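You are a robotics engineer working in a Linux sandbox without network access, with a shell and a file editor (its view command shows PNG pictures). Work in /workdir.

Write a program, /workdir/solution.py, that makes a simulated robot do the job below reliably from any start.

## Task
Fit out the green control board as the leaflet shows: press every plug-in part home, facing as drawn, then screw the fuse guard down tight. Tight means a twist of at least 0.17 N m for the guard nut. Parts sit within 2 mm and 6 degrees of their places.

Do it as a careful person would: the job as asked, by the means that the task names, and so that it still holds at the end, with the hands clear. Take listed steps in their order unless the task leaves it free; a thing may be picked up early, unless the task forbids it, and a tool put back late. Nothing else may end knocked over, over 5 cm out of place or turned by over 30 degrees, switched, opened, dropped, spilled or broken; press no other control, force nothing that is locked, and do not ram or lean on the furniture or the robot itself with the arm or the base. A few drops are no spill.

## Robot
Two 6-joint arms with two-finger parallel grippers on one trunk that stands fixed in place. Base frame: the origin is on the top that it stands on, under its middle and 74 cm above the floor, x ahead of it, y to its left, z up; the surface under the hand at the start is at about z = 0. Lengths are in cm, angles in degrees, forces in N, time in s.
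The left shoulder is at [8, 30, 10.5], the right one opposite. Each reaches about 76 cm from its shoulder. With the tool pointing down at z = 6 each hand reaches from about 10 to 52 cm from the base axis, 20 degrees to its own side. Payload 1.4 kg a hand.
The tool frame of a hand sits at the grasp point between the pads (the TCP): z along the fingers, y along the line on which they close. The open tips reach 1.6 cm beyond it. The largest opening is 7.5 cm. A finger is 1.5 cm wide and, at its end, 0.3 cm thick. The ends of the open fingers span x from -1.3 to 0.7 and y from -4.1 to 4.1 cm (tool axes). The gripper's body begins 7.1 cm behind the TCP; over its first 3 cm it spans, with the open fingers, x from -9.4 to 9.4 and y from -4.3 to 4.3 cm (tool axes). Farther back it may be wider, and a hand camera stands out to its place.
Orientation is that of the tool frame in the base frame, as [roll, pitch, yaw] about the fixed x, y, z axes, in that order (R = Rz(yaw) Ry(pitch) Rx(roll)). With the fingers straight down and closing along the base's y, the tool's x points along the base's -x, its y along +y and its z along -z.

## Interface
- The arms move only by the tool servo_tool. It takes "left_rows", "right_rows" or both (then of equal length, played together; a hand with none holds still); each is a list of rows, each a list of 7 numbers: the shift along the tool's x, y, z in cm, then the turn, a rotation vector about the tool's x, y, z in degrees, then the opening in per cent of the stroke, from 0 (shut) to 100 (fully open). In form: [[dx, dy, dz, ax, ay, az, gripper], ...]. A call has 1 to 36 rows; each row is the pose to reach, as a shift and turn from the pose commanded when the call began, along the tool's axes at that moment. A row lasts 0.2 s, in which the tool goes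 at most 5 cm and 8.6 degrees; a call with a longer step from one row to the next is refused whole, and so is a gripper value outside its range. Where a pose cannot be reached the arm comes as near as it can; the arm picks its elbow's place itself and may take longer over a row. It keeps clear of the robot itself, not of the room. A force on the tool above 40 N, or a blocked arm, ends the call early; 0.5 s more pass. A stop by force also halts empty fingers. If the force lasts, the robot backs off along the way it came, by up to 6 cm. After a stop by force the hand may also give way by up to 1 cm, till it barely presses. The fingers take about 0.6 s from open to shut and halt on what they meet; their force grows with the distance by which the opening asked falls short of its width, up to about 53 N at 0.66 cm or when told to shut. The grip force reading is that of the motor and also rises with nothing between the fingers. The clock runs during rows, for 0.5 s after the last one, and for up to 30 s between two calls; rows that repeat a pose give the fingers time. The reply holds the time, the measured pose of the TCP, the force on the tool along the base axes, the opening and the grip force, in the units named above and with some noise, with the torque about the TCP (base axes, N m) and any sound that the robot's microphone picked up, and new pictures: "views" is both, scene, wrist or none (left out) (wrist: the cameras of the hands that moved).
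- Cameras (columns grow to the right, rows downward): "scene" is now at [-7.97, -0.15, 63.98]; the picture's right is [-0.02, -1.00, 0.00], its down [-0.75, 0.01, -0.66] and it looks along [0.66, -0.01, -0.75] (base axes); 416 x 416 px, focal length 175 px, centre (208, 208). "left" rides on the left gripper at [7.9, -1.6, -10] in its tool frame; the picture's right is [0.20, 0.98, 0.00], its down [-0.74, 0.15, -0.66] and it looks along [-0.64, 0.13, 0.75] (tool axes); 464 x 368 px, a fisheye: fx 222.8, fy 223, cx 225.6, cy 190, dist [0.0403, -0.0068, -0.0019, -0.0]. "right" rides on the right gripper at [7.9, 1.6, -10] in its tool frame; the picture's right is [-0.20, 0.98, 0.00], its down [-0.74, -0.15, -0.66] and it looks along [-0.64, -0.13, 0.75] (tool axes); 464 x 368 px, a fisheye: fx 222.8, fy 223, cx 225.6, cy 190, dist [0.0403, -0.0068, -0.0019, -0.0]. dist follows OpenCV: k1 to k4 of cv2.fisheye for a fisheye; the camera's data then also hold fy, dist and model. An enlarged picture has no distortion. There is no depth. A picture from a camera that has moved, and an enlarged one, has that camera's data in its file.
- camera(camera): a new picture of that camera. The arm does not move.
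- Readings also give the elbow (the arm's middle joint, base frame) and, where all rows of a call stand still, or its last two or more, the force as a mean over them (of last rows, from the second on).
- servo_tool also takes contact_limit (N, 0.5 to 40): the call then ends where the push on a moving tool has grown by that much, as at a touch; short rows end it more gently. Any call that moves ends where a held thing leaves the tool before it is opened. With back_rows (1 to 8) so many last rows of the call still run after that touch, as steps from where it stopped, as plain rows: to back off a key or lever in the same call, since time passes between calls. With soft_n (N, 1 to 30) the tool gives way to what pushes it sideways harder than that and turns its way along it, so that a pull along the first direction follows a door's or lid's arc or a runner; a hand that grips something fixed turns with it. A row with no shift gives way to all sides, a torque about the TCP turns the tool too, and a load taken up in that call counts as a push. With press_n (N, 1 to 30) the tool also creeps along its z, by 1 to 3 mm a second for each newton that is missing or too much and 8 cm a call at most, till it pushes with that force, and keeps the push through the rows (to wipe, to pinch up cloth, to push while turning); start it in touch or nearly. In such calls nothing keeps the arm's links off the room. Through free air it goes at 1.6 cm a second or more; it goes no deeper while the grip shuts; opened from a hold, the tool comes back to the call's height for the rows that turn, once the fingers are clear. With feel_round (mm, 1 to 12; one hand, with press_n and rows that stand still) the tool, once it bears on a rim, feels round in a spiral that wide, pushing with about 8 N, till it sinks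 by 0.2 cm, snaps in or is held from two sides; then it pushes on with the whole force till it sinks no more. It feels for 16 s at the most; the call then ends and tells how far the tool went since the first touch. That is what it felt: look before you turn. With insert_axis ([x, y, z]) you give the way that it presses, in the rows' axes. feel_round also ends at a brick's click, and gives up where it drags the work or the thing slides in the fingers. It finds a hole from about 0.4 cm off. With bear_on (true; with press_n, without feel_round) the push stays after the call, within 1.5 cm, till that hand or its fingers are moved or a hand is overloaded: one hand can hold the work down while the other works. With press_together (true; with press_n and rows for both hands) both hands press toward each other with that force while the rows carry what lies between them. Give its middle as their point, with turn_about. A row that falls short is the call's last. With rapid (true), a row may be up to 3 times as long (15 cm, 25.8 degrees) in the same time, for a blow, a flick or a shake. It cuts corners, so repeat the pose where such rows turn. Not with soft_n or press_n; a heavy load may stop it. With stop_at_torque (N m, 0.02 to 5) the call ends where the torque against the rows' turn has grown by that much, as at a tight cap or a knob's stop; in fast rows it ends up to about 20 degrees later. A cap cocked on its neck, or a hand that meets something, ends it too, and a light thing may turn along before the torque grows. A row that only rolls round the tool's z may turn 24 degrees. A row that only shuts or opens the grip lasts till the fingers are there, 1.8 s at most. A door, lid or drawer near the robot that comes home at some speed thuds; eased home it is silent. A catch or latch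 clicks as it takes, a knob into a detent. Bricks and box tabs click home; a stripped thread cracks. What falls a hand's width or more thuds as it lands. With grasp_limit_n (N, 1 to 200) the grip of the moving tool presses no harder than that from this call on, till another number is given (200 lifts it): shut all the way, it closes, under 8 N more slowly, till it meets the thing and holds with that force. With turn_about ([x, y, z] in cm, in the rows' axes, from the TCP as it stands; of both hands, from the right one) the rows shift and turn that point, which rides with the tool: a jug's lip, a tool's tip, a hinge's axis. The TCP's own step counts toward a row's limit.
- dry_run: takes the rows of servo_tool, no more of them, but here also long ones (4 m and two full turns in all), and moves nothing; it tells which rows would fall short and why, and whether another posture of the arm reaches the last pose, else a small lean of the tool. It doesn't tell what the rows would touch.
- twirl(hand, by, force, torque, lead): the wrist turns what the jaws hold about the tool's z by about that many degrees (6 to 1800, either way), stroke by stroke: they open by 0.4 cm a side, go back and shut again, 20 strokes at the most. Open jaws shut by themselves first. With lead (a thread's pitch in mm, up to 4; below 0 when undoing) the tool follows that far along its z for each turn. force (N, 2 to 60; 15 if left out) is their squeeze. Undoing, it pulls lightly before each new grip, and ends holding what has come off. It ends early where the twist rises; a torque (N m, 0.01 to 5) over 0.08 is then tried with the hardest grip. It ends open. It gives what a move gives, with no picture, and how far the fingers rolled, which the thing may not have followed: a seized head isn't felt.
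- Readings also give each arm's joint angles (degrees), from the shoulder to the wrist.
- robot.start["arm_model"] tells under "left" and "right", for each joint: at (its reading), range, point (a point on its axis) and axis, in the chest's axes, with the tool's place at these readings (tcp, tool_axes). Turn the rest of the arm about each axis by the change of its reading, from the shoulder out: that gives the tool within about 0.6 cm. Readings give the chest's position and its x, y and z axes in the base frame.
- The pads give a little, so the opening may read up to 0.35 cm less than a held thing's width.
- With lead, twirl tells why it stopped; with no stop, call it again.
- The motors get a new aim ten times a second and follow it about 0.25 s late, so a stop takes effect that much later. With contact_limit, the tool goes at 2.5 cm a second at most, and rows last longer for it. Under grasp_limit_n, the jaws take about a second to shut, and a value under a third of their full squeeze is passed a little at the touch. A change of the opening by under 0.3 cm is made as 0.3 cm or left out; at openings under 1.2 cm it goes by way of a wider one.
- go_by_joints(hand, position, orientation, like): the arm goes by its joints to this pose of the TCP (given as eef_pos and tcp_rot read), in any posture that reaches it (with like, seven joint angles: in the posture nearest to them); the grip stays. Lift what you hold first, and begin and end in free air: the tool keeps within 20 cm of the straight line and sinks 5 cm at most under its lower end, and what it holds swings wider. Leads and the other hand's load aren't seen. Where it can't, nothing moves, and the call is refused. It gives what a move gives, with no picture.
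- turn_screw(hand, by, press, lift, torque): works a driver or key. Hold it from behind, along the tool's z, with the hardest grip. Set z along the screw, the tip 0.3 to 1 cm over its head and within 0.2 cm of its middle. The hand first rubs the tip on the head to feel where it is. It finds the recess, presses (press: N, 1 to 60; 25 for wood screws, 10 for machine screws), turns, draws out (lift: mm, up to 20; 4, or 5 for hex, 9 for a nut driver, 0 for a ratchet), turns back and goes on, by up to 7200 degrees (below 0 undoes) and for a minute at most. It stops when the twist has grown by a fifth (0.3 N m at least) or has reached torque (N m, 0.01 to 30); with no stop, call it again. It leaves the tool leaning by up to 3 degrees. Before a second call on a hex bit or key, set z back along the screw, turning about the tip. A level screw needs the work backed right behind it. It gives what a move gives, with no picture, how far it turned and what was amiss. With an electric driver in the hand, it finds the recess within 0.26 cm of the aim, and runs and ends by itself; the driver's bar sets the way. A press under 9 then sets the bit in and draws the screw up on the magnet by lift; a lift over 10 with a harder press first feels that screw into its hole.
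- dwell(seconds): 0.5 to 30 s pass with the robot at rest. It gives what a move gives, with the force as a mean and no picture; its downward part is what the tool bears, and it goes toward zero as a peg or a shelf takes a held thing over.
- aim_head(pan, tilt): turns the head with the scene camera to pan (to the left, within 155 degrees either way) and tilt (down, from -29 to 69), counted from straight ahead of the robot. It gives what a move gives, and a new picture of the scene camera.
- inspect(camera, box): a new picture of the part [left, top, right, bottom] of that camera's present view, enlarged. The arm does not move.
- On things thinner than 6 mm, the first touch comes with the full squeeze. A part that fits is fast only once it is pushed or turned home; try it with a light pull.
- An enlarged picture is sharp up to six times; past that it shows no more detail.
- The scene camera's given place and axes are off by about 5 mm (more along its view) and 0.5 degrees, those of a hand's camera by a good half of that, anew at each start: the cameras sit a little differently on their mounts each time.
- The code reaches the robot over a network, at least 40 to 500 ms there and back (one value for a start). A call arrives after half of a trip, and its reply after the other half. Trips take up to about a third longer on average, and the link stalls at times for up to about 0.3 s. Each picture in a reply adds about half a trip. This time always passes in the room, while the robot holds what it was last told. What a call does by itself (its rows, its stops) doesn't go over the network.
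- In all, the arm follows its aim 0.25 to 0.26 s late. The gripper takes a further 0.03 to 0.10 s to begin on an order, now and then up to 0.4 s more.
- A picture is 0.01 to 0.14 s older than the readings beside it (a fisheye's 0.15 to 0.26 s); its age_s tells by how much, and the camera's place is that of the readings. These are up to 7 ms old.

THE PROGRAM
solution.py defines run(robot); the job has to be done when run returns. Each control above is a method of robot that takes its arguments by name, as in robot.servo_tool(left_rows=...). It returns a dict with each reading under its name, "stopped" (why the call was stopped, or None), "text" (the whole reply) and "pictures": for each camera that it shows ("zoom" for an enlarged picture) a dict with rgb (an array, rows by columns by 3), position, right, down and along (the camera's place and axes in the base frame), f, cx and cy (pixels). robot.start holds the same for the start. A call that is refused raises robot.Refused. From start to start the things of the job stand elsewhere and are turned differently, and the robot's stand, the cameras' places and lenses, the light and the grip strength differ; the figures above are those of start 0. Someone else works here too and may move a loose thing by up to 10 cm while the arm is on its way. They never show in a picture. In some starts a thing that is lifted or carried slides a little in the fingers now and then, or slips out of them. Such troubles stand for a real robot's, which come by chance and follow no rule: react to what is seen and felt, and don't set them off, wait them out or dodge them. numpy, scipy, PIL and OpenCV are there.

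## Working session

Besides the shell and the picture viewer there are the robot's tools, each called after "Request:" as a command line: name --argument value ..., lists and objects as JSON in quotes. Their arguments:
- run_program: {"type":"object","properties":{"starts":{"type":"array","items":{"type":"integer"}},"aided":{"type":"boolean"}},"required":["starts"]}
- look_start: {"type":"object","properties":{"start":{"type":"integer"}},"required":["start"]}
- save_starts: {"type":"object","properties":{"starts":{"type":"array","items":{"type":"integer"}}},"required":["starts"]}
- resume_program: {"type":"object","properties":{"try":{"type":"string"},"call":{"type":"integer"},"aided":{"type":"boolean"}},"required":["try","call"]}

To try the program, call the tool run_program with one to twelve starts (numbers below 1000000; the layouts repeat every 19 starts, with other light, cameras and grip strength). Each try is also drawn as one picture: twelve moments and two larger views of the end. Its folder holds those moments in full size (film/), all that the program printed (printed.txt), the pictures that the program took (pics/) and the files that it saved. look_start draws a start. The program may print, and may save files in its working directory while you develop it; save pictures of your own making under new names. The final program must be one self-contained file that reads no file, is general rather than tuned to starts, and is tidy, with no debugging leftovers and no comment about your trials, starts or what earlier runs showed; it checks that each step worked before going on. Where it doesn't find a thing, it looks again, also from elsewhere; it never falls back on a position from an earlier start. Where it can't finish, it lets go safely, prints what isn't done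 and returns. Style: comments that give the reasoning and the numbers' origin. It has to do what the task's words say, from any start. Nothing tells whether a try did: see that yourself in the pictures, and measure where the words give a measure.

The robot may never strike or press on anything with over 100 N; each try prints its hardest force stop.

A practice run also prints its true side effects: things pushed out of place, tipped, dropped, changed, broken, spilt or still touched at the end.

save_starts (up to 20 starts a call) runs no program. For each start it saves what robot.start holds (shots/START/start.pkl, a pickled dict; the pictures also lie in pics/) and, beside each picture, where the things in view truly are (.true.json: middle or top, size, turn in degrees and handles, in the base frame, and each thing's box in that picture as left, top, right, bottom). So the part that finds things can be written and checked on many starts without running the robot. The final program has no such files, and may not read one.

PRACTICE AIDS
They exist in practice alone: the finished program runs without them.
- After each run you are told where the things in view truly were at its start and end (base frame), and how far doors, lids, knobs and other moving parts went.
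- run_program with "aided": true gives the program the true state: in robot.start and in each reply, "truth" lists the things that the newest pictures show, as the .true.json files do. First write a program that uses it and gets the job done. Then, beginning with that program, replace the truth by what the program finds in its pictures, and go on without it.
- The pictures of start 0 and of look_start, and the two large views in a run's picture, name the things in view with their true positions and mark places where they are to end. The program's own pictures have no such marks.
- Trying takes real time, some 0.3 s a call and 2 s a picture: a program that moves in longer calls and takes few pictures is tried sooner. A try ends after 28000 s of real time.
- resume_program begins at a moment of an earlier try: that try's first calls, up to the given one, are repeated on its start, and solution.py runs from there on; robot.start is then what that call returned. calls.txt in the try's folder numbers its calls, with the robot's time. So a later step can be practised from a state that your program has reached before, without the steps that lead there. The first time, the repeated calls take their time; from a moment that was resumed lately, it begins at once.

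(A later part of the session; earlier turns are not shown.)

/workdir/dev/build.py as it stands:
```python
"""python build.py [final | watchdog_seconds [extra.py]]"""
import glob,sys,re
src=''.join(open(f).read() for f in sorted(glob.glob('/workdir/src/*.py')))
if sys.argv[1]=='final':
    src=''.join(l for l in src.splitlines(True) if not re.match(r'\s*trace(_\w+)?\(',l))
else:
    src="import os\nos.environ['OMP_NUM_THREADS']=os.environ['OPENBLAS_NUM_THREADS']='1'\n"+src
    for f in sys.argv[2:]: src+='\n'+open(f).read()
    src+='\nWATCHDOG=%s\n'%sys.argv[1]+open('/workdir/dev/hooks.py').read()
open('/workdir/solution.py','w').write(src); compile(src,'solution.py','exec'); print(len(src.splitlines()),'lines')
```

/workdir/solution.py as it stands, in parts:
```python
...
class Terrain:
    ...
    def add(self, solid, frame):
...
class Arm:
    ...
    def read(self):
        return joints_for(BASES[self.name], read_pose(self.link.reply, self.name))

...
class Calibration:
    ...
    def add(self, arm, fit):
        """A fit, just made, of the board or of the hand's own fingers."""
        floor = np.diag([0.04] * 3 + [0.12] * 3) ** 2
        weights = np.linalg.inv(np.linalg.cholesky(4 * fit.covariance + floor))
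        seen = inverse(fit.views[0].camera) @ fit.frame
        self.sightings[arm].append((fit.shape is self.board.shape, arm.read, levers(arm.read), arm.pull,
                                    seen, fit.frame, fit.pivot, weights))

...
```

```bash
cd /workdir; cat > dev/lint.py <<'EOF'
"""undefined globals, unused top-level names / methods, unknown attributes"""
import ast,sys,dis,builtins,types,re,collections
src=open(sys.argv[1] if len(sys.argv)>1 else '/workdir/solution.py').read()
ns={}; code=compile(src,'solution.py','exec'); exec(code,ns)
def walk(c):
    yield c
    for k in c.co_consts:
        if isinstance(k,types.CodeType): yield from walk(k)
for c in walk(code):
    for i in dis.get_instructions(c):
        if i.opname=='LOAD_GLOBAL' and i.argval not in ns and not hasattr(builtins,i.argval): print('UNDEFINED',i.argval,'in',c.co_qualname)
t=ast.parse(src)
loads=collections.Counter(n.id for n in ast.walk(t) if isinstance(n,ast.Name) and isinstance(n.ctx,ast.Load))
attrs=collections.Counter(n.attr for n in ast.walk(t) if isinstance(n,ast.Attribute) and isinstance(n.ctx,ast.Load))
stored={n.attr for n in ast.walk(t) if isinstance(n,ast.Attribute) and isinstance(n.ctx,ast.Store)}
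defs={n.name for n in ast.walk(t) if isinstance(n,(ast.FunctionDef,ast.ClassDef))}
cls=set()
for n in ast.walk(t):
    if isinstance(n,ast.ClassDef):
        for b in n.body:
            for m in ast.walk(b) if isinstance(b,(ast.Assign,ast.AnnAssign)) else []:
                if isinstance(m,ast.Name) and isinstance(m.ctx,ast.Store): cls.add(m.id)
print('unused:',[k for k in ns if not k.startswith('_') and not loads[k] and k!='run'])
print('unused methods/attrs:',[k for k in (defs|stored|cls) if not loads[k] and not attrs[k] and not k.startswith('__') and k not in ns])
import numpy as np,cv2,scipy.spatial.transform as T, scipy.ndimage, scipy.spatial
known=set()
for o in (np,np.ndarray,np.linalg,np.random,np.random.Generator,np.ufunc,cv2,list,dict,str,set,T.Rotation,collections.Counter,scipy.ndimage,scipy.spatial.ConvexHull,scipy.spatial.cKDTree): known|=set(dir(o))
print('unknown attrs:',[k for k in attrs if k not in stored|defs|cls|known])
for f in ast.walk(t):
    if isinstance(f,ast.FunctionDef):
        st={n.id for n in ast.walk(f) if isinstance(n,ast.Name) and isinstance(n.ctx,ast.Store)}|{a.arg for a in f.args.args}
        ld={n.id for n in ast.walk(f) if isinstance(n,ast.Name) and isinstance(n.ctx,ast.Load)}
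        u=st-ld-{'_','self','cls'}
        if u: print('unused local',f.name,u)
print('long lines',[i+1 for i,l in enumerate(src.splitlines()) if len(l)>130])
EOF
python dev/build.py final && python dev/lint.py; cat dev/eng.py; sed -n 1,400p src/i_plan.py
```

```text
2729 lines
unused: []
unused methods/attrs: []
unknown attrs: ['equations', 'start', 'Refused', 'catch_warnings', 'simplefilter']
unused local plan {'cost'}
long lines []
import glob,os,sys,pickle,json,time
os.environ['OMP_NUM_THREADS']='1'; os.environ['OPENBLAS_NUM_THREADS']='1'
TRACE=[None]
def trace(*a):
    if TRACE[0]: TRACE[0](' '.join(('%.2f'%x if isinstance(x,(float,np.floating)) else np.array2string(x,precision=2,suppress_small=True,max_line_width=200) if isinstance(x,np.ndarray) else str(x)) for x in a))
for _f in sorted(glob.glob('/workdir/src/*.py')): exec(compile(open(_f).read(),_f,'exec'),globals())
sys.path.insert(0,'/workdir')
from mont import mont
np.set_printoptions(precision=3,suppress=True,linewidth=170)
def campose(p):
    u,_,v=np.linalg.svd(np.array([p['right'],p['down'],p['along']],float).T); return pose(u@v,p['position'])
def toolpose(r,h): return pose(Rotation.from_euler('xyz',r[h+'_tcp_rot'],degrees=True).as_matrix(),r[h+'_eef_pos'])
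def draw(view,shape,frame,others=(),fit=None,s=1,gamma=0.75):
    im=np.clip(view.rgb*0.5,0,1)**gamma*255; im=cv2.resize(im[:,:,::-1].astype('uint8'),None,fx=s,fy=s,interpolation=cv2.INTER_CUBIC)
    if shape is None: return im
    o=Outline(view,shape,frame,others,5)
    if len(o.points):
        o.seek(frame,3); m=o.misses(frame)
        for u,t,e in zip(view.project(carry(frame,o.points)),o.trust,m):
            c=(0,255,0) if t>.3 and abs(e)<1.2 else (0,255,255) if t>.3 else (0,0,255)
            cv2.circle(im,tuple((((u+.5)*s-.5)*16).astype(int)),14,c,-1,cv2.LINE_AA,4)
    return im
def devgrey(rgb):
    a=rgb.reshape(-1,3).astype(float); v=a.mean(1); s=(a.max(1)-a.min(1))/(a.max(1)+1)
    m=(v>75)&(v<190)&(s<0.22)
    return np.median(a[m],0)
def watchdog(seconds):
    import threading,faulthandler
    def bite():
        time.sleep(seconds); faulthandler.dump_traceback(file=open('watchdog.txt','w')); os._exit(3)
    threading.Thread(target=bite,daemon=True).start()
def trace_fit(*a): pass
trace_view=trace_keep=trace_fit
trace_trouble=trace_play=trace_run=trace_off=trace_fit


# ----------------------------------------------------------------------------------------------
# Planning how to hold a part. Costs are in points; a hand-over counts as much as a poor grasp.
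# ----------------------------------------------------------------------------------------------

HAND_OVER = 4.0


@dataclass
class Grasp:
    """One way to hold a part or, with arrays, many."""
    frame: np.ndarray  # the tool's pose in the part's frame
    centre: np.ndarray  # the middle of what the pads touch, in the part's frame
    width: np.ndarray
    wide: np.ndarray  # the opening to come and go with
    dip: np.ndarray  # how far the tips reach past the nearest point of the part
    cost: np.ndarray

    def __getitem__(self, index):
        return Grasp(*(np.asarray(field)[index] for field in vars(self).values()))

    @staticmethod
    def joined(batches):
        return Grasp(*(np.concatenate(fields) for fields in zip(*(vars(batch).values() for batch in batches))))


def faces(shape, axis):
    """The shape as two pads see it that close along an axis, in cells of a millimetre.

    Gives the cells' places, how far out the shape reaches in each toward either pad, and the same for
    only those faces that may be squeezed: the flats of its body, and not pins, loop or antenna.
    """
    points = skin(shape, 0.09)
    out = np.outer([1, -1], points @ axis)
    firm = np.zeros(out.shape, bool)
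    for solid in shape.solids:
        if np.ptp(solid.corners, axis=0).prod() > 0.8:
            inside = (points @ solid.planes[:, :3].T + solid.planes[:, 3]).max(1) < 0.02
            firm |= inside & (out > np.outer([1, -1], solid.corners @ axis).max(1, keepdims=True) - 0.03)
    plane = swing(Z, axis)[:, :2]
    cells, index = np.unique(np.round(points @ plane / 0.1), axis=0, return_inverse=True)
    reach, flats = np.full((2, 2, len(cells)), -9.0)
    for side in (0, 1):
        np.maximum.at(reach[side], index, out[side])
        np.maximum.at(flats[side], index[firm[side]], out[side, firm[side]])
    return 0.1 * cells @ plane.T, reach, flats


@lru_cache(None)
def grasps(name):
    """All sound ways to hold a part, in steps of 15 degrees and 3 mm."""
    shape, batches = PARTS[name], []
    axes = {"guard": [Y], "nut": [Z] + [r @ X for r in TURNS[1:12:2]]}
    for axis in axes.get("nut" if name == "standoff" else name, [X, Y, Z]):
        cells, reach, flats = faces(shape, axis)
        for flip, tilt in ((flip, tilt) for flip in (1, -1) for tilt in range(0, 360, 15)):
            along = spin(tilt * axis) @ (X if abs(axis[2]) > 0.5 else -Z)
            if name == "guard" and abs(along[2]) < 0.8:
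                continue
            rotation = np.column_stack([np.cross(flip * axis, along), flip * axis, along])
            x, z = cells @ rotation[:, 0], cells @ along
            count, step = min(int(np.ptp(x) / 0.6) + 1, 8), max(np.ptp(x) / 20, 0.3)
            aside, dip = (a.ravel() for a in np.meshgrid(np.arange(-count, count + 1) * step, np.arange(0.7, 2.7, 0.3)))
            tx = shape.middle @ rotation[:, 0] + aside
            # The guard is so long that only what lies near the fingers counts as its nearest point.
            tz = np.where(np.abs(x - tx[:, None]) < (0.6 if name == "guard" else 9), z, 99).min(1) + dip - TIP
            depth = on_pad(x - tx[:, None], z - tz[:, None])
            # Whatever comes within a millimetre of the pads may end up between them.
            outmost = np.where(depth[:, None] > -0.1, reach, -9).max(2)
            touch = (depth > 0) & (flats >= outmost[..., None] - 0.04).all(1)
            weights = touch / np.maximum(touch.sum(1, keepdims=True), 1)
            cx, cz = weights @ x, weights @ z
            # The patch should lie well inside the pad, and be wide enough that the part can't swivel.
            hold = on_pad(cx - tx, cz - tz)
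            spread = np.sqrt(np.maximum(weights @ (x * x + z * z) - cx ** 2 - cz ** 2, 0))
            middle = flip * (outmost[:, 0] - outmost[:, 1]) / 2
            centre = np.c_[cx, middle, cz] @ rotation.T
            cost = (10 * np.maximum(0.42 - hold, 0) + 4 * np.maximum(0.45 - spread, 0)
                    + 0.4 * norm(np.cross(centre - shape.middle, axis)) + 2 * (outmost.sum(1) < 0.6)
                    + 2 * np.maximum(dip - 1.6, 0))  # deep between the fingers, a part lies in their shadow
            batch = Grasp(pose(rotation, np.c_[tx, middle, tz] @ rotation.T), centre, outmost.sum(1),
                          np.maximum(outmost.sum(1) + 0.9, 1.7), dip, cost)
            batches.append(batch[(touch.sum(1) > 8) & (hold > 0.17) & (spread > 0.2)])
    return Grasp.joined(batches)


def likeliest(costs, count, noise=2.0):
    """The indices of some of the cheapest, shuffled a little so that they aren't all alike."""
    order = np.argsort(costs + CHANCE.uniform(0, noise, len(costs)))[:count]
    return order[np.isfinite(costs[order])]


def grasp_costs(arm, frames, holds, terrain, costs, lift):
    """What it costs to have these grasps on a part at the best of some poses, and which pose that is.

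    The hand has to be able to back off along its fingers, and to rise by lift. Tips that brush
    what is under them do no harm, so 1.5 mm less room will do there than beside them.
    """
    tools = (frames[:, None] @ holds.frame).reshape(-1, 4, 4)
    costs = np.where(tools[:, 2, 2] < -0.55, costs.ravel(), np.inf)
    tried = np.flatnonzero(np.isfinite(costs))
    tools, held = tools[tried], holds[tried % len(holds.cost)]
    backed = tools @ pose(None, np.outer(-held.dip - 3, Z))
    joints = arm.joints_for(np.array([tools, backed, shift(z=lift) @ tools]))
    free = arm.leeway(joints).min(0)
    clear = terrain.over(carry(tools, hand_points(ENDS, held.wide)), 0.1).min(-1) > 0
    guess = np.where(clear & (free > 3), costs[tried] + 0.15 * np.maximum(14 - free, 0), np.inf)
    best = likeliest(guess, 2000)
    tools, held = tools[best], held[best]
    tips = np.min([terrain.room(carry(tools, hand_points(TIPS, opening)), (0.1, 0.2, 0.3, 0.5), 0.15)
                   for opening in (held.width, held.wide)], 0)
    rest = terrain.room(carry(tools, hand_points(REST, held.wide)), (0.5, 1.2))
    best, tips, rest = (a[(tips > 0.09) & (rest > 0.4)] for a in (best, tips, rest))
    own = Bulk(arm.base, joints[:2, best], 3.0).own_room(terrain).min(0)
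    costs = np.full(len(costs), np.inf)
    costs[tried[best]] = np.where(own > 0.45, guess[best] + 16 * (0.5 - tips) ** 2 + 1.2 - rest + 2.5 - own, np.inf)
    costs = costs.reshape(len(frames), -1)
    return costs.min(0), costs.argmin(0)


def slant(frames, holds):
    """How many degrees the tool leans from straight down."""
    return np.degrees(np.arccos(np.clip(-(frames[:, None] @ holds.frame)[..., 2, 2], -1, 1)))


def pick_costs(arm, thing, holds, terrain):
    frames = thing.frame[None]
    return grasp_costs(arm, frames, holds, terrain, holds.cost + (slant(frames, holds) / 45) ** 2, 3)[0]


def any_pick(arms, thing, terrain):
    """The best way to pick a part up at all, as arm, grasp and skew; None if there is none.

    For want of room or reach the hand may come less deep, and askew: the pads square the part up as they close.
    """
    sound, pad, found = grasps(thing.name), np.array([-0.3, 0, 1.1]), []
    overlap = 2 * (TIP - ((sound.centre - sound.frame[:, :3, 3]) * sound.frame[:, :3, 2]).sum(1))
    skews = sorted((abs(lean) / 6 + abs(roll) / 12 + 6 * back, lean, roll, back)
                   for lean in (0, 8, -8, 17, -17) for roll in (0, 20, -20) for back in (0, 0.3))
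    for cost, lean, roll, back in skews:
        if cost + 2 > min([option[0] for option in found], default=99):
            break
        left = overlap - back - sound.width / 2 * np.sin(np.radians(abs(lean)))
        holds = replace(sound, frame=sound.frame @ shift(z=-back), wide=sound.wide + np.hypot(lean, roll) / 35,
                        dip=sound.dip - back, cost=sound.cost + cost + 4 * np.maximum(0.6 - left, 0))[left > 0.25]
        skew = turned_about(np.eye(4), spin([lean, 0, roll]), pad)
        for arm in arms:
            costs = pick_costs(arm, thing, replace(holds, frame=holds.frame @ skew), terrain)
            found += [(costs[i], arm, holds[i], skew) for i in likeliest(costs, 1, 0.5)]
    return min(found, key=lambda option: option[0])[1:] if found else None


@lru_cache(None)
def resting_poses(shape):
    """The poses in which a shape lies on the table, over the origin, and rights itself from a tilt of 8 degrees."""
    corners, poses = shape.corners - shape.middle, []
    around = np.array([spin(a * Z) @ X for a in range(0, 360, 3)])
    for down in unit(np.unique(ConvexHull(corners).equations[:, :3].round(3), axis=0)):
        lying = corners @ swing(down, -Z).T
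        height = -lying[:, 2].min()
        if (lying[lying[:, 2] < 0.02 - height] @ around.T).max(0).min() > 0.14 * height:
            poses.append(pose(swing(down, -Z), height * Z) @ shift(*-shape.middle))
    return np.array(poses)


def resting_place(arm, terrain):
    """A pose in which a hand can set its part down: with room round it, in both arms' reach, and best upright."""
    shape, count = arm.held.shape, 4000
    # If the hand can't lay it on a face, it goes down as it hangs under an upright tool, and topples a little.
    hanging = turn(180 * Y) @ inverse(arm.grasp.frame)
    rests = np.array([shift(z=-carry(hanging, shape.corners)[:, 2].min()) @ hanging, *resting_poses(shape)])
    odds = np.where(np.abs(rests[:, 2, 2]) > 0.99, 1, 3 / len(rests))
    odds[0] = 1
    kinds = CHANCE.choice(len(rests), count, p=odds / odds.sum())
    spots = CHANCE.uniform((11, -45, 0), (50, 45, 0), (count, 3))
    turns = Rotation.from_euler("z", CHANCE.uniform(0, 360, (count, 1)), degrees=True).as_matrix()
    frames = pose(turns, spots) @ rests[kinds]
    footprints = carry(frames, skin(shape, 1.5)) * [1, 1, 0]
    room = sum(terrain.over(footprints, margin).min(1) >= 0 for margin in (1.2, 2.5, 4))
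    # Where the fingertips stand out under the part, it has to fall the last bit.
    fall = np.maximum(-carry(frames @ arm.grasp.frame, hand_points(ENDS, arm.grasp.wide))[..., 2].min(1), 0)
    frames[:, 2, 3] += fall + 0.25
    far = np.max([norm(spots[:, :2] - base[:2, 3]) for base in BASES.values()], 0)
    costs = 1.5 * (3 - room) + np.maximum(far - 42, 0) / 4 + 4 * fall + 2 * (frames[:, 2, 2] < 0.9) + 3 * (kinds == 0)
    costs = np.where(room > 0, costs, np.inf)[:, None] + (slant(frames, arm.grasp[None]) / 45) ** 2
    cost, index = grasp_costs(arm, frames, arm.grasp[None], terrain, costs, 3)
    if not np.isfinite(cost[0]):
        raise Trouble(f"there is no free place for the {arm.held.name}")
    return frames[index[0]]


def seat_costs(arm, name, seats, holds, terrain):
    """A push should go along the fingers and through the part's middle."""
    lean = slant(seats, holds)
    costs = holds.cost + (lean / 24) ** 2 + 1.5 * norm(holds.centre[:, :2])
    return grasp_costs(arm, seats, holds, terrain, np.where(lean < 40, costs, np.inf), entry(name) + 2)


def entry(name):
    """How high over its seat a part is when it first meets its socket or stud."""
    return {"standoff": STUD_TOP - PCB_TOP, "guard": STUD_TOP - PCB_TOP - 3.4,
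            "nut": STUD_TOP - PCB_TOP - 3.8}.get(name, -PINS[0])


def pair_costs(first, second):
    """For each of some grasps and each of some others: the cost of having both hands on the part at once."""
    apart = norm(first.centre[:, None] - second.centre)
    i, j = np.nonzero((first.frame[:, :3, 2] @ second.frame[:, :3, 2].T < 0.3) | (apart > 8))
    for points in (ENDS, np.vstack([TIPS, REST])):
        room = np.min([hand_clearance(carry(inverse(a.frame) @ b.frame, hand_points(points, b.width)),
                                      a.width[:, None], a.wide[:, None]).min(-1, initial=9)
                       for a, b in ((first[i], second[j]), (second[j], first[i]))], 0)
        i, j, room = (a[room > 0.17] for a in (i, j, room))
    costs = np.full((len(first.cost), len(second.cost)), np.inf)
    costs[i, j] = HAND_OVER + 14 * np.maximum(0.55 - room, 0) ** 2
    return costs


def chains(holds, starts, ends):
    """Ways from a first grasp to a last, as lists of (arm, index), the cheapest first.

    starts and ends give each arm's cost for each grasp. A tool can lean only some 35 degrees near
    the table, so a part that lies the wrong way up goes from hand to hand, once or twice.
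    """
    found = []
    for arm in starts:
        costs = starts[arm] + ends[arm]
        found += [(costs[i], [(arm, i)]) for i in likeliest(costs, 12, 0.2)]
    for twice in (False, True):
        if min([cost for cost, _ in found], default=99) < (1 + twice) * HAND_OVER + 3:
            break
        for arm in starts:
            first = likeliest(starts[arm], 30 if twice else 80)
            middle = likeliest(holds.cost, 200, 8.0) if twice else likeliest(ends[arm.other], 4000 // max(len(first), 8))
            last = likeliest(ends[arm], 40) if twice else middle
            if not len(first) or not len(last):
                continue
            costs = starts[arm][first, None] + pair_costs(holds[first], holds[middle])
            if twice:
                onward = pair_costs(holds[middle], holds[last]) + ends[arm][last]
                costs += holds.cost[middle] + onward.min(1)
            else:
                costs += ends[arm.other][middle]
            for i, j in zip(*np.unravel_index(likeliest(costs.ravel(), 25, 0.8), costs.shape)):
                chain = [(arm, first[i]), (arm.other, middle[j])]
                found.append((costs[i, j], chain + [(arm, last[onward[j].argmin()])] if twice else chain))
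    return sorted(found, key=lambda pair: pair[0])


ROTATIONS = Rotation.random(30000, CHANCE).as_matrix()


@lru_cache(None)
def offering_poses(arm):
    """Poses of the tool between the arms, low enough that a part which slips doesn't fall far."""
    tools = pose(ROTATIONS, CHANCE.uniform((15, -15, 10), (42, 15, 24), (len(ROTATIONS), 3)))
    return tools[np.minimum(*[arm.leeway(arm.joints_for(tools @ shift(z=z))) for z in (0, -5)]) > 8]


def meeting(arm, offered, taken, terrain):
    """The joint angles at which a hand can offer a part to the other one; None if there are none."""
    tools = offering_poses(arm)
    theirs = tools @ inverse(offered.frame) @ taken.frame
    joints = [arm.joints_for(tools), arm.other.joints_for(theirs),
              arm.other.joints_for(theirs @ shift(z=-taken.dip - 3))]
    free = np.min([a.leeway(j) for a, j in zip((arm, arm.other, arm.other), joints)], 0)
    costs = np.where(free > 7, 0.1 * np.maximum(22 - free, 0) + 0.08 * tools[:, 2, 3], np.inf)
    for i in likeliest(costs, 25, 0.3):
        giver, taker = Bulk(arm.base, joints[0][i], offered.wide), Bulk(arm.other.base, np.array(joints)[1:, i], taken.wide)
        high = min(giver.points[..., 2].min(), taker.points[..., 2].min()) > CEILING
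        if high and giver.room(terrain) > 2 and (taker.room(terrain, giver, hands=False) > 2).all():
            return joints[0][i]
    return None


def lookouts(arm, point, distances, lean):
    """Joint angles at which the hand's camera sees a point from between two distances, from up to lean off upright.

    Also gives the lines of sight. The point shows in the picture's upper half, clear of the fingers.
    """
    rays = ROTATIONS @ unit([0, -0.38, 1])
    steep = -rays[:, 2] > np.cos(np.radians(lean))
    sights = rays[steep] * CHANCE.uniform(*distances, (steep.sum(), 1))
    joints = arm.joints_for(pose(ROTATIONS[steep], point - sights) @ inverse(arm.mount))
    free = arm.leeway(joints) > 6
    return joints[free], sights[free]
```

```bash
cd /workdir; cp -r src src_v7; python dev/build.py 4200
```

```text
2857 lines
```

Request:
run_program --starts '[103,108,109,111]'

```text
start 103: the program ran to its end; ended at 501 s after 313 calls; force stops 0; side effects: cb fuse20 is still touched; picture: runs/024_start103/film.png
truly, at the start (base frame, cm): white standoff middle [19.4, -39.1, 1.7], turned -117.0 degrees; white standoff middle [18.1, -42.8, 1.7], turned 111.0 degrees; fuse guard middle [31.6, -35.4, 2.3], turned -90.0 degrees; yellow fuse middle [43.7, 19.9, 0.5], turned 17.0 degrees; green fuse middle [41.0, 29.3, 1.0], turned 70.0 degrees; orange fuse middle [46.4, 12.8, 0.5], turned 100.0 degrees; blue fuse middle [27.3, 6.4, 1.0], turned -90.0 degrees; driver module middle [42.5, 3.9, 1.4], turned -112.0 degrees; driver module middle [15.8, 24.7, 1.4], turned 16.0 degrees; driver module middle [18.8, 6.6, 1.4], turned -176.0 degrees; cube relay middle [19.2, -6.0, 3.1], turned 103.0 degrees; cube relay middle [33.2, 2.4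, 3.1], turned -5.0 degrees; processor module middle [16.3, 7.9, 1.1], turned -113.0 degrees; radio module middle [37.0, 14.1, 2.2], turned 177.0 degrees; arming plug middle [31.0, 19.2, 2.3], turned 83.0 degrees; guard nut middle [25.9, -22.7, 0.8], turned -86.0 degrees
truly, at the end (base frame, cm): fuse guard middle [31.6, -35.4, 2.3], turned -90.0 degrees; yellow fuse middle [31.4, -3.1, 3.9], turned -91.0 degrees; green fuse middle [41.0, 29.3, 1.0], turned 70.0 degrees; orange fuse middle [46.4, 12.8, 0.5], turned 100.0 degrees; blue fuse middle [27.3, 6.4, 1.0], turned -90.0 degrees; driver module middle [42.5, 3.9, 1.4], turned -112.0 degrees; driver module middle [15.8, 24.7, 1.4], turned 16.0 degrees; driver module middle [18.8, 6.6, 1.4], turned -176.0 degrees; cube relay middle [19.2, -6.0, 3.1], turned 103.0 degrees; cube relay middle [33.2, 2.4, 3.1], turned -5.0 degrees; processor module middle [16.3, 7.9, 1.1], turned -113.0 degrees; radio module middle [37.0, 14.1, 2.2], turned 177.0 degrees; arming plug middle [31.0, 19.2, 2.3], turned 83.0 degrees; guard nut middle [25.9, -22.7, 0.8], turned -86.0 degrees; guard nut middle [23.6, -48.6, 0.8], turned 97.0 degrees; module board middle [30.5, 17.6, 1.1], turned -90.0 degrees
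Trouble with the yellow fuse: the fingers don't get round the yellow fuse
Trouble with the yellow fuse: the fingers missed the yellow fuse
Trouble with the yellow fuse: the left arm stopped: left hand out of reach, approached as far as the arm can
Trouble with the yellow fuse: the left arm stopped: left hand out of reach, approached as far as the arm can
Trouble with the yellow fuse: the left arm stopped: left hand out of reach, approached as far as the arm can
Trouble with the yellow fuse: the left arm stopped: left hand out of reach, approached as far as the arm can
~~^^
  File "solution.py", line 2438, in enter
    entered, on_aim = self.tap()
                      ~~~~~~~~^^
  File "solution.py", line 2432, in tap
    trace_off("tap", self.arm, self.place)
    ~~~~~~~~~^^^^^^^^^^^^^^^^^^^^^^^^^^^^^
  File "solution.py", line 2813, in trace_off
    off = inverse(place) @ arm.load; trace(tag, offset(arm, place), spin_of(arm.load @ inverse(place)), 'F', arm.force)
                                                ^^^^^^
NameError: name 'offset' is not defined

start 108: the program ran to its end; ended at 246 s after 157 calls; force stops 0; side effects: cb fuse20 is still touched; picture: runs/024_start108/film.png
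truly, at the start (base frame, cm): white standoff middle [25.3, -29.0, 1.7], turned 170.0 degrees; fuse guard middle [37.0, -31.4, 2.3], turned -98.0 degrees; yellow fuse middle [57.0, 29.3, 0.5], turned 27.0 degrees; green fuse middle [33.5, 8.2, 1.3], turned 90.0 degrees; orange fuse middle [19.8, 11.7, 0.5], turned -57.0 degrees; blue fuse middle [36.2, 25.8, 1.6], turned 161.0 degrees; driver module middle [17.9, 23.7, 1.4], turned 106.0 degrees; driver module middle [20.4, 24.6, 1.4], turned -171.0 degrees; driver module middle [33.1, 37.3, 1.4], turned 154.0 degrees; cube relay middle [24.8, 10.6, 1.6], turned -89.0 degrees; cube relay middle [49.6, 32.6, 1.7], turned -86.0 degrees; processor module middle [46.8, 10.2, 1.1], turned -100.0 degrees; radio module middle [20.1, 2.1, 1.1], turned 22.0 degrees; arming plug middle [22.3, 17.2, 0.7], turned 114.0 degrees; guard nut middle [42.6, -14.2, 0.8], turned -17.0 degrees; guard nut middle [46.9, -20.1, 0.8], turned 135.0 degrees
truly, at the end (base frame, cm): fuse guard middle [37.0, -31.4, 2.3], turned -98.0 degrees; yellow fuse middle [36.3, 1.9, 3.9], turned -91.0 degrees; green fuse middle [33.5, 8.2, 1.3], turned 90.0 degrees; orange fuse middle [19.8, 11.7, 0.5], turned -57.0 degrees; blue fuse middle [36.2, 25.8, 1.6], turned 161.0 degrees; driver module middle [17.9, 23.7, 1.4], turned 106.0 degrees; driver module middle [20.4, 24.6, 1.4], turned -171.0 degrees; driver module middle [33.1, 37.3, 1.4], turned 154.0 degrees; cube relay middle [24.8, 10.6, 1.6], turned -89.0 degrees; cube relay middle [49.6, 32.6, 1.7], turned -86.0 degrees; processor module middle [46.8, 10.2, 1.1], turned -100.0 degrees; radio module middle [20.1, 2.1, 1.1], turned 22.0 degrees; arming plug middle [22.3, 17.2, 0.7],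 turned 114.0 degrees; guard nut middle [42.6, -14.2, 0.8], turned -17.0 degrees; guard nut middle [46.9, -20.1, 0.8], turned 135.0 degrees; module board middle [35.5, 22.7, 1.1], turned -90.0 degrees
Trouble with the yellow fuse: the fingers missed the yellow fuse
~~^^
  File "solution.py", line 2438, in enter
    entered, on_aim = self.tap()
                      ~~~~~~~~^^
  File "solution.py", line 2432, in tap
    trace_off("tap", self.arm, self.place)
    ~~~~~~~~~^^^^^^^^^^^^^^^^^^^^^^^^^^^^^
  File "solution.py", line 2813, in trace_off
    off = inverse(place) @ arm.load; trace(tag, offset(arm, place), spin_of(arm.load @ inverse(place)), 'F', arm.force)
                                                ^^^^^^
NameError: name 'offset' is not defined

start 109: the program ran to its end; ended at 212 s after 141 calls; force stops 0; side effects: cb fuse20 is still touched; picture: runs/024_start109/film.png
truly, at the start (base frame, cm): white standoff middle [41.8, -27.9, 1.7], turned 18.0 degrees; white standoff middle [20.0, -12.7, 1.7], turned 123.0 degrees; fuse guard middle [41.3, -41.3, 2.3], turned -85.0 degrees; yellow fuse middle [35.2, -2.5, 1.9], turned 90.0 degrees; green fuse middle [10.9, -10.4, 0.5], turned 178.0 degrees; orange fuse middle [32.5, 26.1, 1.0], turned 84.0 degrees; blue fuse middle [49.5, -9.0, 0.5], turned 104.0 degrees; driver module middle [43.0, -17.5, 1.2], turned -140.0 degrees; driver module middle [51.2, 25.7, 1.3], turned 36.0 degrees; driver module middle [45.1, -23.9, 1.4], turned -70.0 degrees; cube relay middle [21.2, 5.9, 1.7], turned -17.0 degrees; cube relay middle [48.7, -14.8, 1.7], turned 72.0 degrees; processor module middle [23.4, 18.8, 1.6], turned 167.0 degrees; radio module middle [44.6, -3.2, 1.1],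 turned -10.0 degrees; arming plug middle [27.2, 0.7, 1.0], turned 93.0 degrees; guard nut middle [20.2, -21.5, 0.8], turned 179.0 degrees
truly, at the end (base frame, cm): white standoff middle [41.8, -27.9, 1.7], turned 18.0 degrees; white standoff middle [20.0, -12.7, 1.7], turned 123.0 degrees; fuse guard middle [41.3, -41.3, 2.3], turned -85.0 degrees; yellow fuse middle [36.6, -8.2, 3.8], turned 90.0 degrees; green fuse middle [10.9, -10.4, 0.5], turned 178.0 degrees; orange fuse middle [32.5, 26.1, 1.0], turned 84.0 degrees; blue fuse middle [49.5, -9.0, 0.5], turned 104.0 degrees; driver module middle [43.0, -17.5, 1.2], turned -140.0 degrees; driver module middle [51.2, 25.7, 1.3], turned 36.0 degrees; driver module middle [45.1, -23.9, 1.4], turned -70.0 degrees; cube relay middle [21.2, 5.9, 1.7], turned -17.0 degrees; cube relay middle [48.7, -14.8, 1.7], turned 72.0 degrees; processor module middle [23.4, 18.8, 1.6], turned 167.0 degrees; radio module middle [44.6, -3.2, 1.1], turned -10.0 degrees; arming plug middle [27.2, 0.7, 1.0], turned 93.0 degrees; guard nut middle [20.2, -21.5, 0.8], turned 179.0 degrees
Trouble with the yellow fuse: the fingers don't get round the yellow fuse
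~~^^
  File "solution.py", line 2438, in enter
    entered, on_aim = self.tap()
                      ~~~~~~~~^^
  File "solution.py", line 2432, in tap
    trace_off("tap", self.arm, self.place)
    ~~~~~~~~~^^^^^^^^^^^^^^^^^^^^^^^^^^^^^
  File "solution.py", line 2813, in trace_off
    off = inverse(place) @ arm.load; trace(tag, offset(arm, place), spin_of(arm.load @ inverse(place)), 'F', arm.force)
                                                ^^^^^^
NameError: name 'offset' is not defined

start 111: the program ran to its end; ended at 229 s after 161 calls; force stops 1, the hardest at 40 N; side effects: cb fuse20 is still touched; picture: runs/024_start111/film.png
truly, at the start (base frame, cm): white standoff middle [25.4, -62.1, 1.7], turned -111.0 degrees; white standoff middle [45.8, -33.4, 1.7], turned -151.0 degrees; fuse guard middle [36.6, -50.4, 2.3], turned -90.0 degrees; yellow fuse middle [45.5, -24.0, 0.5], turned -156.0 degrees; green fuse middle [33.1, -0.4, 1.7], turned 89.0 degrees; orange fuse middle [54.4, 15.5, 0.5], turned -145.0 degrees; blue fuse middle [5.5, -7.1, 0.5], turned -29.0 degrees; driver module middle [45.1, -20.9, 1.4], turned 101.0 degrees; driver module middle [30.8, -6.8, 2.1], turned 134.0 degrees; driver module middle [20.2, 13.1, 1.4], turned 37.0 degrees; cube relay middle [21.8, -2.9, 1.7], turned 28.0 degrees; cube relay middle [43.7, -16.4, 1.7], turned -89.0 degrees; processor module middle [53.5, 6.3, 1.1], turned 47.0 degrees; radio module middle [18.4, -19.3, 1.1], turned 123.0 degrees; arming plug middle [21.6, -9.1, 0.7], turned 133.0 degrees; guard nut middle [46.6, -38.0, 0.8], turned 128.0 degrees
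truly, at the end (base frame, cm): white standoff middle [25.4, -62.1, 1.7], turned -111.0 degrees; white standoff middle [45.8, -33.4, 1.7], turned -151.0 degrees; fuse guard middle [36.6, -50.4, 2.3], turned -90.0 degrees; yellow fuse middle [36.7, -18.1, 3.7], turned 91.0 degrees; green fuse middle [33.1, -0.4, 1.7], turned 89.0 degrees; orange fuse middle [54.4, 15.5, 0.5], turned -145.0 degrees; blue fuse middle [5.5, -7.1, 0.5], turned -29.0 degrees; driver module middle [45.1, -20.9, 1.4], turned 101.0 degrees; driver module middle [30.8, -6.8, 2.1], turned 134.0 degrees; driver module middle [20.2, 13.1, 1.4], turned 37.0 degrees; cube relay middle [21.8, -2.9, 1.7], turned 28.0 degrees; cube relay middle [43.7, -16.4, 1.7], turned -89.0 degrees; processor module middle [53.5, 6.3, 1.1], turned 47.0 degrees; radio module middle [18.4, -19.3, 1.1], turned 123.0 degrees; arming plug middle [21.6, -9.1, 0.7], turned 133.0 degrees; guard nut middle [46.6, -38.0, 0.8], turned 128.0 degrees
Trouble with the yellow fuse: the right arm stopped: stopped in row 1 (right hand): the force on the tool passed its limit at 40 N (the readings are from after the stop); the commanded pose is now the measured one
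~~^^
  File "solution.py", line 2438, in enter
    entered, on_aim = self.tap()
                      ~~~~~~~~^^
  File "solution.py", line 2432, in tap
    trace_off("tap", self.arm, self.place)
    ~~~~~~~~~^^^^^^^^^^^^^^^^^^^^^^^^^^^^^
  File "solution.py", line 2813, in trace_off
    off = inverse(place) @ arm.load; trace(tag, offset(arm, place), spin_of(arm.load @ inverse(place)), 'F', arm.force)
                                                ^^^^^^
NameError: name 'offset' is not defined
```

```bash
cd /workdir; sed -i 's/trace(tag, offset(arm, place), /trace(tag, arm.load[:3, 3] - place[:3, 3], /' dev/hooks.py; W=190 ./L 024_start109 | head -150
```

```text
   1 c1 found aim left [ 0.02 -0.02  0.03 -0.01  0.1   0.02] [ 0.3  0.3 -0.1]
   5 c4 found aim right [0. 0. 0. 0. 0. 0.] [ 0.   0.1 -0.4]
  10 c17   #2 board sup 0.84
  10 c17 go left 1 [ -44.11   26.46   48.74   88.69  -19.14 -100.8 ]
  18 c19   #3 calibration sup 0.81
  18 c19 calibration 0.12 [0.25 0.12 1.82] [ 0.  -0.  -0.1 -0.1 -0.6  1.9] [ 0.   1.  -0.1  1.   0.5  0. ] [0.2 0.1 0.1 0.1 0.1 0.2] [-0.   0.  -0.1  0.  -0.   0. ] [-0.  -0.   0.1  0.  -0.9
  18 c19 go left 1 [-74.21  -8.28 108.38  39.29  18.39 101.6 ]
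  24 c22   #4 calibration sup 0.76
  24 c23   #5 fingers sup 0.80
  24 c23 calibration 0.36 [-0.01  0.38  0.48] [ 0.1  0.1 -0.1 -0.1 -1.3  3.6] [ 0.   1.2 -0.   1.1  1.1 -0. ] [ 0.2  0.1  0.   0.1  0.2 -0. ] [ 0.1  0.3 -0.2 -0.   0.  -0.1] [-0.  -0.   0.1 
  24 c23 go left 1 [-87.79  40.92  43.86  92.59  42.62  56.48]
  26 c25   #6 calibration sup 0.80
  26 c26   #7 fingers sup 0.83
  26 c26 calibration 0.30 [-0.18  0.27  0.15] [ 0.1  0.1 -0.1 -0.3 -1.7  3.8] [ 0.   1.4 -0.1  1.   1.1 -0. ] [ 0.1  0.1  0.1  0.1  0.2 -0. ] [ 0.1  0.3 -0.2  0.1  0.  -0.1] [ 0.  -0.   0.1 
  26 c26 go left 1 [-64.28  14.56  64.3   74.33   3.95  30.71]
  29 c28   #8 calibration sup 0.68
  29 c28 calibration 0.40 [-0.23  0.31  0.08] [ 0.1  0.2  0.1 -0.6 -1.8  3.8] [ 0.   1.2  0.1  1.3  1.1 -0. ] [0.2 0.1 0.  0.  0.1 0. ] [ 0.1  0.3 -0.2 -0.1 -0.  -0.1] [ 0.  -0.   0.1  0.2 -
  29 c28 go left 1 [-34.61   3.86  98.57  44.23 -35.75 -77.94]
  32 c30   #9 calibration sup 0.80
  32 c31   #10 fingers sup 0.80
  32 c31 calibration 0.41 [-0.18  0.39  0.07] [ 0.1  0.1  0.3 -0.6 -1.8  3.9] [0.  1.1 0.2 0.9 0.8 0. ] [ 0.2  0.   0.   0.   0.2 -0. ] [ 0.1  0.3 -0.2 -0.  -0.  -0.1] [ 0.  -0.   0.1  0.2 -
  32 c31 go left 1 [-59.86 -15.71 118.83  27.46   4.35 -93.25]
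  34 c33   #11 calibration sup 0.80
  34 c34   #12 fingers sup 0.80
  34 c34 calibration 0.51 [-0.18  0.39  0.19] [ 0.1  0.2  0.3 -0.5 -1.8  3.8] [0.  1.1 0.  0.7 1.1 0. ] [ 0.2  0.   0.   0.   0.1 -0. ] [ 0.1  0.3 -0.2  0.   0.  -0.1] [ 0.  -0.   0.2  0.2 -
  34 c34 go left 1 [-49.39   6.83  83.16  62.11 -20.53 109.05]
  40 c37   #13 calibration sup 0.75
  40 c37 calibration 0.52 [-0.2   0.37  0.18] [ 0.1  0.3  0.2 -0.6 -1.8  3.7] [ 0.   1.2 -0.1  1.1  1.2  0. ] [0.2 0.1 0.  0.  0.1 0.1] [ 0.1  0.3 -0.2  0.   0.  -0.1] [ 0.  -0.   0.2  0.2 -
  40 c37 go left 1 [  0. -40.  85.  10.   0.   0.]
  44 c38 go right 1 [  8.75 -15.94  92.33  92.47  17.54 101.04]
  47 c40   #14 calibration sup 0.86
  47 c40 calibration 0.50 [-0.    0.26  0.44] [ 0.3  0.3  0.2 -0.6 -1.8  3.7] [ 0.   1.2 -0.1  1.1  1.1  0. ] [0.2 0.1 0.  0.  0.1 0.1] [ 0.1  0.3 -0.2  0.   0.  -0.1] [ 0.  -0.1  0.2  0.2 -
  47 c40 go right 2 [  75.24  -42.39  125.14   75.65  -34.71 -109.24]
  55 c44   #15 calibration sup 0.85
  55 c45   #16 fingers sup 0.79
  55 c45 calibration 0.48 [0.03 0.32 0.58] [ 0.4  0.3  0.2 -0.5 -1.8  3.6] [ 0.   1.2 -0.1  1.   1.2  0. ] [0.2 0.1 0.  0.  0.1 0.1] [ 0.1  0.3 -0.2  0.   0.  -0.1] [ 0.  -0.   0.2  0.3 -1.3
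  55 c45 go right 2 [-25.08 -46.04 131.56  73.86  46.5   62.25]
  64 c49   #17 calibration sup 0.80
  64 c50   #18 fingers sup 0.82
  64 c50 calibration 0.47 [0.02 0.27 0.56] [ 0.4  0.3  0.2 -0.6 -1.8  3.6] [ 0.   1.2 -0.1  1.1  1.1  0. ] [0.2 0.1 0.  0.  0.1 0. ] [ 0.1  0.3 -0.2  0.   0.  -0.1] [-0.  -0.1  0.2  0.2 -1.3
  64 c50 go right 1 [ 60.48   2.26  81.25  92.61 -27.19  10.33]
  68 c52   #19 calibration sup 0.76
  68 c52 calibration 0.48 [0.   0.3  0.61] [ 0.4  0.3  0.2 -0.6 -1.8  3.6] [ 0.   1.2 -0.1  1.1  1.2  0. ] [0.2 0.1 0.  0.  0.1 0. ] [ 0.1  0.3 -0.2  0.   0.  -0.1] [-0.  -0.   0.2  0.3 -1.3
  68 c52 go right 1 [ 34.86 -27.42 101.73  82.06   2.36 -85.41]
  70 c54   #20 calibration sup 0.81
  70 c55   #21 fingers sup 0.81
  70 c55 calibration 0.47 [-0.01  0.29  0.61] [ 0.4  0.3  0.2 -0.6 -1.8  3.6] [ 0.   1.2 -0.1  1.1  1.2  0. ] [0.2 0.1 0.  0.  0.1 0. ] [ 0.1  0.3 -0.2  0.   0.  -0.1] [-0.  -0.   0.2  0.3 -
  70 c55 go right 2 [ 42.56 -57.33 129.51  65.71 -15.59  96.15]
  76 c58   #22 calibration sup 0.82
  76 c59   #23 fingers sup 0.84
  76 c59 calibration 0.49 [0.03 0.27 0.59] [ 0.4  0.3  0.2 -0.6 -1.8  3.6] [ 0.   1.2 -0.1  1.1  1.1  0. ] [0.2 0.1 0.  0.  0.1 0. ] [ 0.1  0.3 -0.2  0.   0.  -0.1] [-0.  -0.1  0.2  0.2 -1.3
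  76 c59 go right 1 [ -4.62   5.55  84.45  93.4   37.73 -22.62]
  80 c61   #24 calibration sup 0.85
  80 c61 calibration 0.51 [0.02 0.29 0.61] [ 0.4  0.3  0.2 -0.6 -1.8  3.6] [ 0.   1.2 -0.1  1.1  1.2  0. ] [0.2 0.1 0.  0.  0.1 0. ] [ 0.1  0.3 -0.2  0.   0.  -0.1] [-0.  -0.   0.2  0.3 -1.3
  80 c61 go right 1 [  0. -40.  85.  10.   0.   0.]
  84 c73   #26 head sup 0.83
  84 c73 rack 0.80 [37.14 14.86 -0.67]
  84 c73 tray 0.65 [ 38.17 -42.17  -0.54]
  84 c73   #27 survey
  84 c73 survey guard [ 41.3 -41.5   2.3] relay [21.4  5.9  1.7] green fuse [ 10.9 -10.3   1. ] radio [44.6 -3.2  1.5] nut [ 20.2 -21.4   0.8] yellow fuse [35.4 -2.5  1.9] nut [ 18.9 -36.5  
  84 c73 go left 1 [  9.48   6.05  94.87  81.43  -7.68 -60.77]
 109 c75 go left 2 [ 28.95  11.2   95.89  92.28 -26.24 -91.18]
 113 c78   #28 examine orange fuse sup 0.80 merit 6.40
 113 c78   #29 rack sup 0.55
 113 c78 facings orange fuse 6.51 narrow 0.81 6.51 wide 0.80 6.48
 113 c78   #30 follow orange fuse sup 0.81 merit 6.51
 113 c78 rest orange fuse -0.17 0.09
 113 c78 go left 2 [ -1.54  -3.53 107.87  86.48 -12.18 -75.92]
 117 c81 go left 2 [-28.83 -13.95 109.44  77.42   7.39 -47.39]
 121 c84   #31 examine processor sup 0.79 merit 8.89
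 121 c84   #32 rack sup 0.57
 121 c84 facings processor 8.86 6.88 narrow 0.80 8.86 wide 0.79 8.84
 121 c84   #33 follow processor sup 0.80 merit 8.86
 121 c84 rest processor -0.13 0.02
 121 c84 STEP yellow fuse 0
 121 c84 go left 1 [  0. -40.  85.  10.   0.   0.]
 126 c85 go right 2 [29.78 18.57 78.9  72.46  6.94 76.66]
 130 c88 go right 2 [ 9.86 25.59 79.37 82.89 40.37 89.49]
 133 c91   #34 examine yellow fuse sup 0.82 merit 7.61
 133 c91 facings yellow fuse 7.60 narrow 0.81 7.60 wide 0.81 7.60
 133 c91   #35 follow yellow fuse sup 0.81 merit 7.60
 133 c91 rest yellow fuse -0.13 -0.10
 133 c91 plan yellow fuse left 0.9 1.2 right 3.4 0.7
 133 c91 chain 5.75 left w 2.9 dip 0.7 z [-1.  0. -0.] right w 0.9 dip 1.6 z [ 0.   0.3 -1. ]
 133 c91 go right 1 [  0. -40.  85.  10.   0.   0.]
 140 c93 go left 2 [-39.86  29.11  69.36  65.98 -18.34  10.64]
 143 c96 facings yellow fuse 15.01 narrow 0.82 7.41 wide 0.82 7.40
 143 c96   #36 follow yellow fuse sup 0.82 merit 7.41
 143 c96 sighted [0.36 1.17]
 146 c97 run left 0.0 aside 0.22 short -0.03 ang 0.58
 146 c98 facings yellow fuse 20.88 narrow 0.76 5.87 wide 0.74 5.85
 146 c98   #37 follow yellow fuse sup 0.76 merit 5.87
 146 c98 sighted [0.11 0.29]
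 149 c99 run left 1.6 aside 0.14 short 0.20 ang 0.43
 151 c100 arrived [-0.07 -0.09  0.04] 0.32 [-0.3  1.2  1.1]
 152 c101 shut 2.79 2.90
 154 c103 facings yellow fuse 24.95 narrow 0.63 4.07 wide 0.60 3.91
 154 c103   #38 follow yellow fuse sup 0.63 merit 4.07
 154 c103 in hand [-0.05 -0.06  0.1 ] [ 0.99 -0.11 -0.98]
 154 c103 plan yellow fuse left 0.0 1.2 right inf 0.7
 154 c103 chain 4.83 left w 2.9 dip 0.7 z [-1.  0.  0.] right w 0.9 dip 1.6 z [ 0.  -0.3 -1. ]
 154 c103 go left 2 [-21.95  24.98  83.16  77.27 -52.29 -71.61]
 158 c106 facings yellow fuse 30.14 narrow 0.70 5.20 wide 0.70 5.20
 158 c106   #39 follow yellow fuse sup 0.70 merit 5.20
 158 c106 in hand [ 0.02  0.   -0.03] [-0.04  1.64 -0.03]
 158 c106 go right 2 [ 58.05 -13.02 104.73  47.36 -24.91  83.15]
 162 c109   #40 offered sup 0.63
 162 c110   #41 taker sup 0.69
 162 c110 offered [-0.47  0.26  0.39] then [-0.09 -0.15 -0.02]
 162 c110 facings yellow fuse 33.14 narrow 0.27 1.16 wide 0.78 3.00
 162 c110   #42 follow yellow fuse sup 0.78 merit 3.00
 162 c110 sighted [0.4  3.03]
 166 c111 run right 0.0 aside 0.05 short -0.10 ang 0.10
 166 c112   #43 offered sup 0.58
 166 c113   #44 taker sup 0.15
 166 c113 offered [ 0.19 -0.16  1.5 ] then [0.13 0.3  0.15]
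 166 c113 facings yellow fuse 35.16 narrow 0.61 2.01 wide 0.61 2.05
 166 c113   #45 follow yellow fuse sup 0.61 merit 2.01
 166 c113 sighted [0.02 1.2 ]
 170 c114 run right 2.5 aside 0.65 short 0.41 ang 1.61
 172 c115 arrived [ 0.55  0.33 -0.21] 1.73 [-3.7  1.9  1.9]
 172 c115 TROUBLE the fingers don't get round the yellow fuse
 172 c115 STEP yellow fuse 1
 176 c118 plan yellow fuse left 0.0 1.2 right inf 0.7
 176 c118 chain 4.83 left w 2.9 dip 0.7 z [-1.  0. -0.] right w 0.9 dip 1.6 z [ 0.  -0.3 -1. ]
 176 c118 go right 1 [  0. -40.  85.  10.   0.   0.]
 179 c119 go left 1 [-21.95  24.98  83.16  77.27 -52.29 -71.61]
 180 c121 facings yellow fuse 40.29 narrow 0.67 5.13 wide 0.67 5.13
 180 c121   #46 follow yellow fuse sup 0.67 merit 5.13
 180 c121 in hand [ 0. -0. -0.] [-0.11  0.11  0.03]
 180 c121 go right 1 [ 57.09 -12.49 104.15  47.39 -23.35  82.4 ]
 183 c123   #47 offered sup 0.61
 183 c124   #48 taker sup 0.78
 183 c124 offered [0.02 0.16 1.09] then [ 0.15  0.23 -0.44]
 183 c124 facings yellow fuse 42.91 narrow 0.48 1.89 wide 0.76 2.62
 183 c124   #49 follow yellow fuse sup 0.76 merit 2.62
 183 c124 sighted [0.21 3.2 ]
 186 c125 run right 0.0 aside 0.09 short 0.03 ang 0.28
 186 c126   #50 offered sup 0.60
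 186 c127   #51 taker sup 0.17
 186 c127 offered [-0.21 -0.14  1.17] then [ 0.   0.  -0.2]
 186 c127 facings yellow fuse 44.84 narrow 0.65 1.93 wide 0.63 1.97
 186 c127   #52 follow yellow fuse sup 0.65 merit 1.93
 186 c127 sighted [0.02 0.81]
 191 c128 run right 2.5 aside 0.25 short 0.48 ang 0.68
 193 c129 arrived [ 0.18  0.16 -0.12] 0.65 [-4.4 -1.4  4.4]
 194 c130 shut 0.78 0.90
 197 c133 far 0.33 0.09 0.69 1.91
 197 c133 facings yellow fuse 46.76 narrow 0.33 0.09 wide 0.37 -0.39
 197 c133   #53 follow yellow fuse sup 0.69 merit 1.91
```

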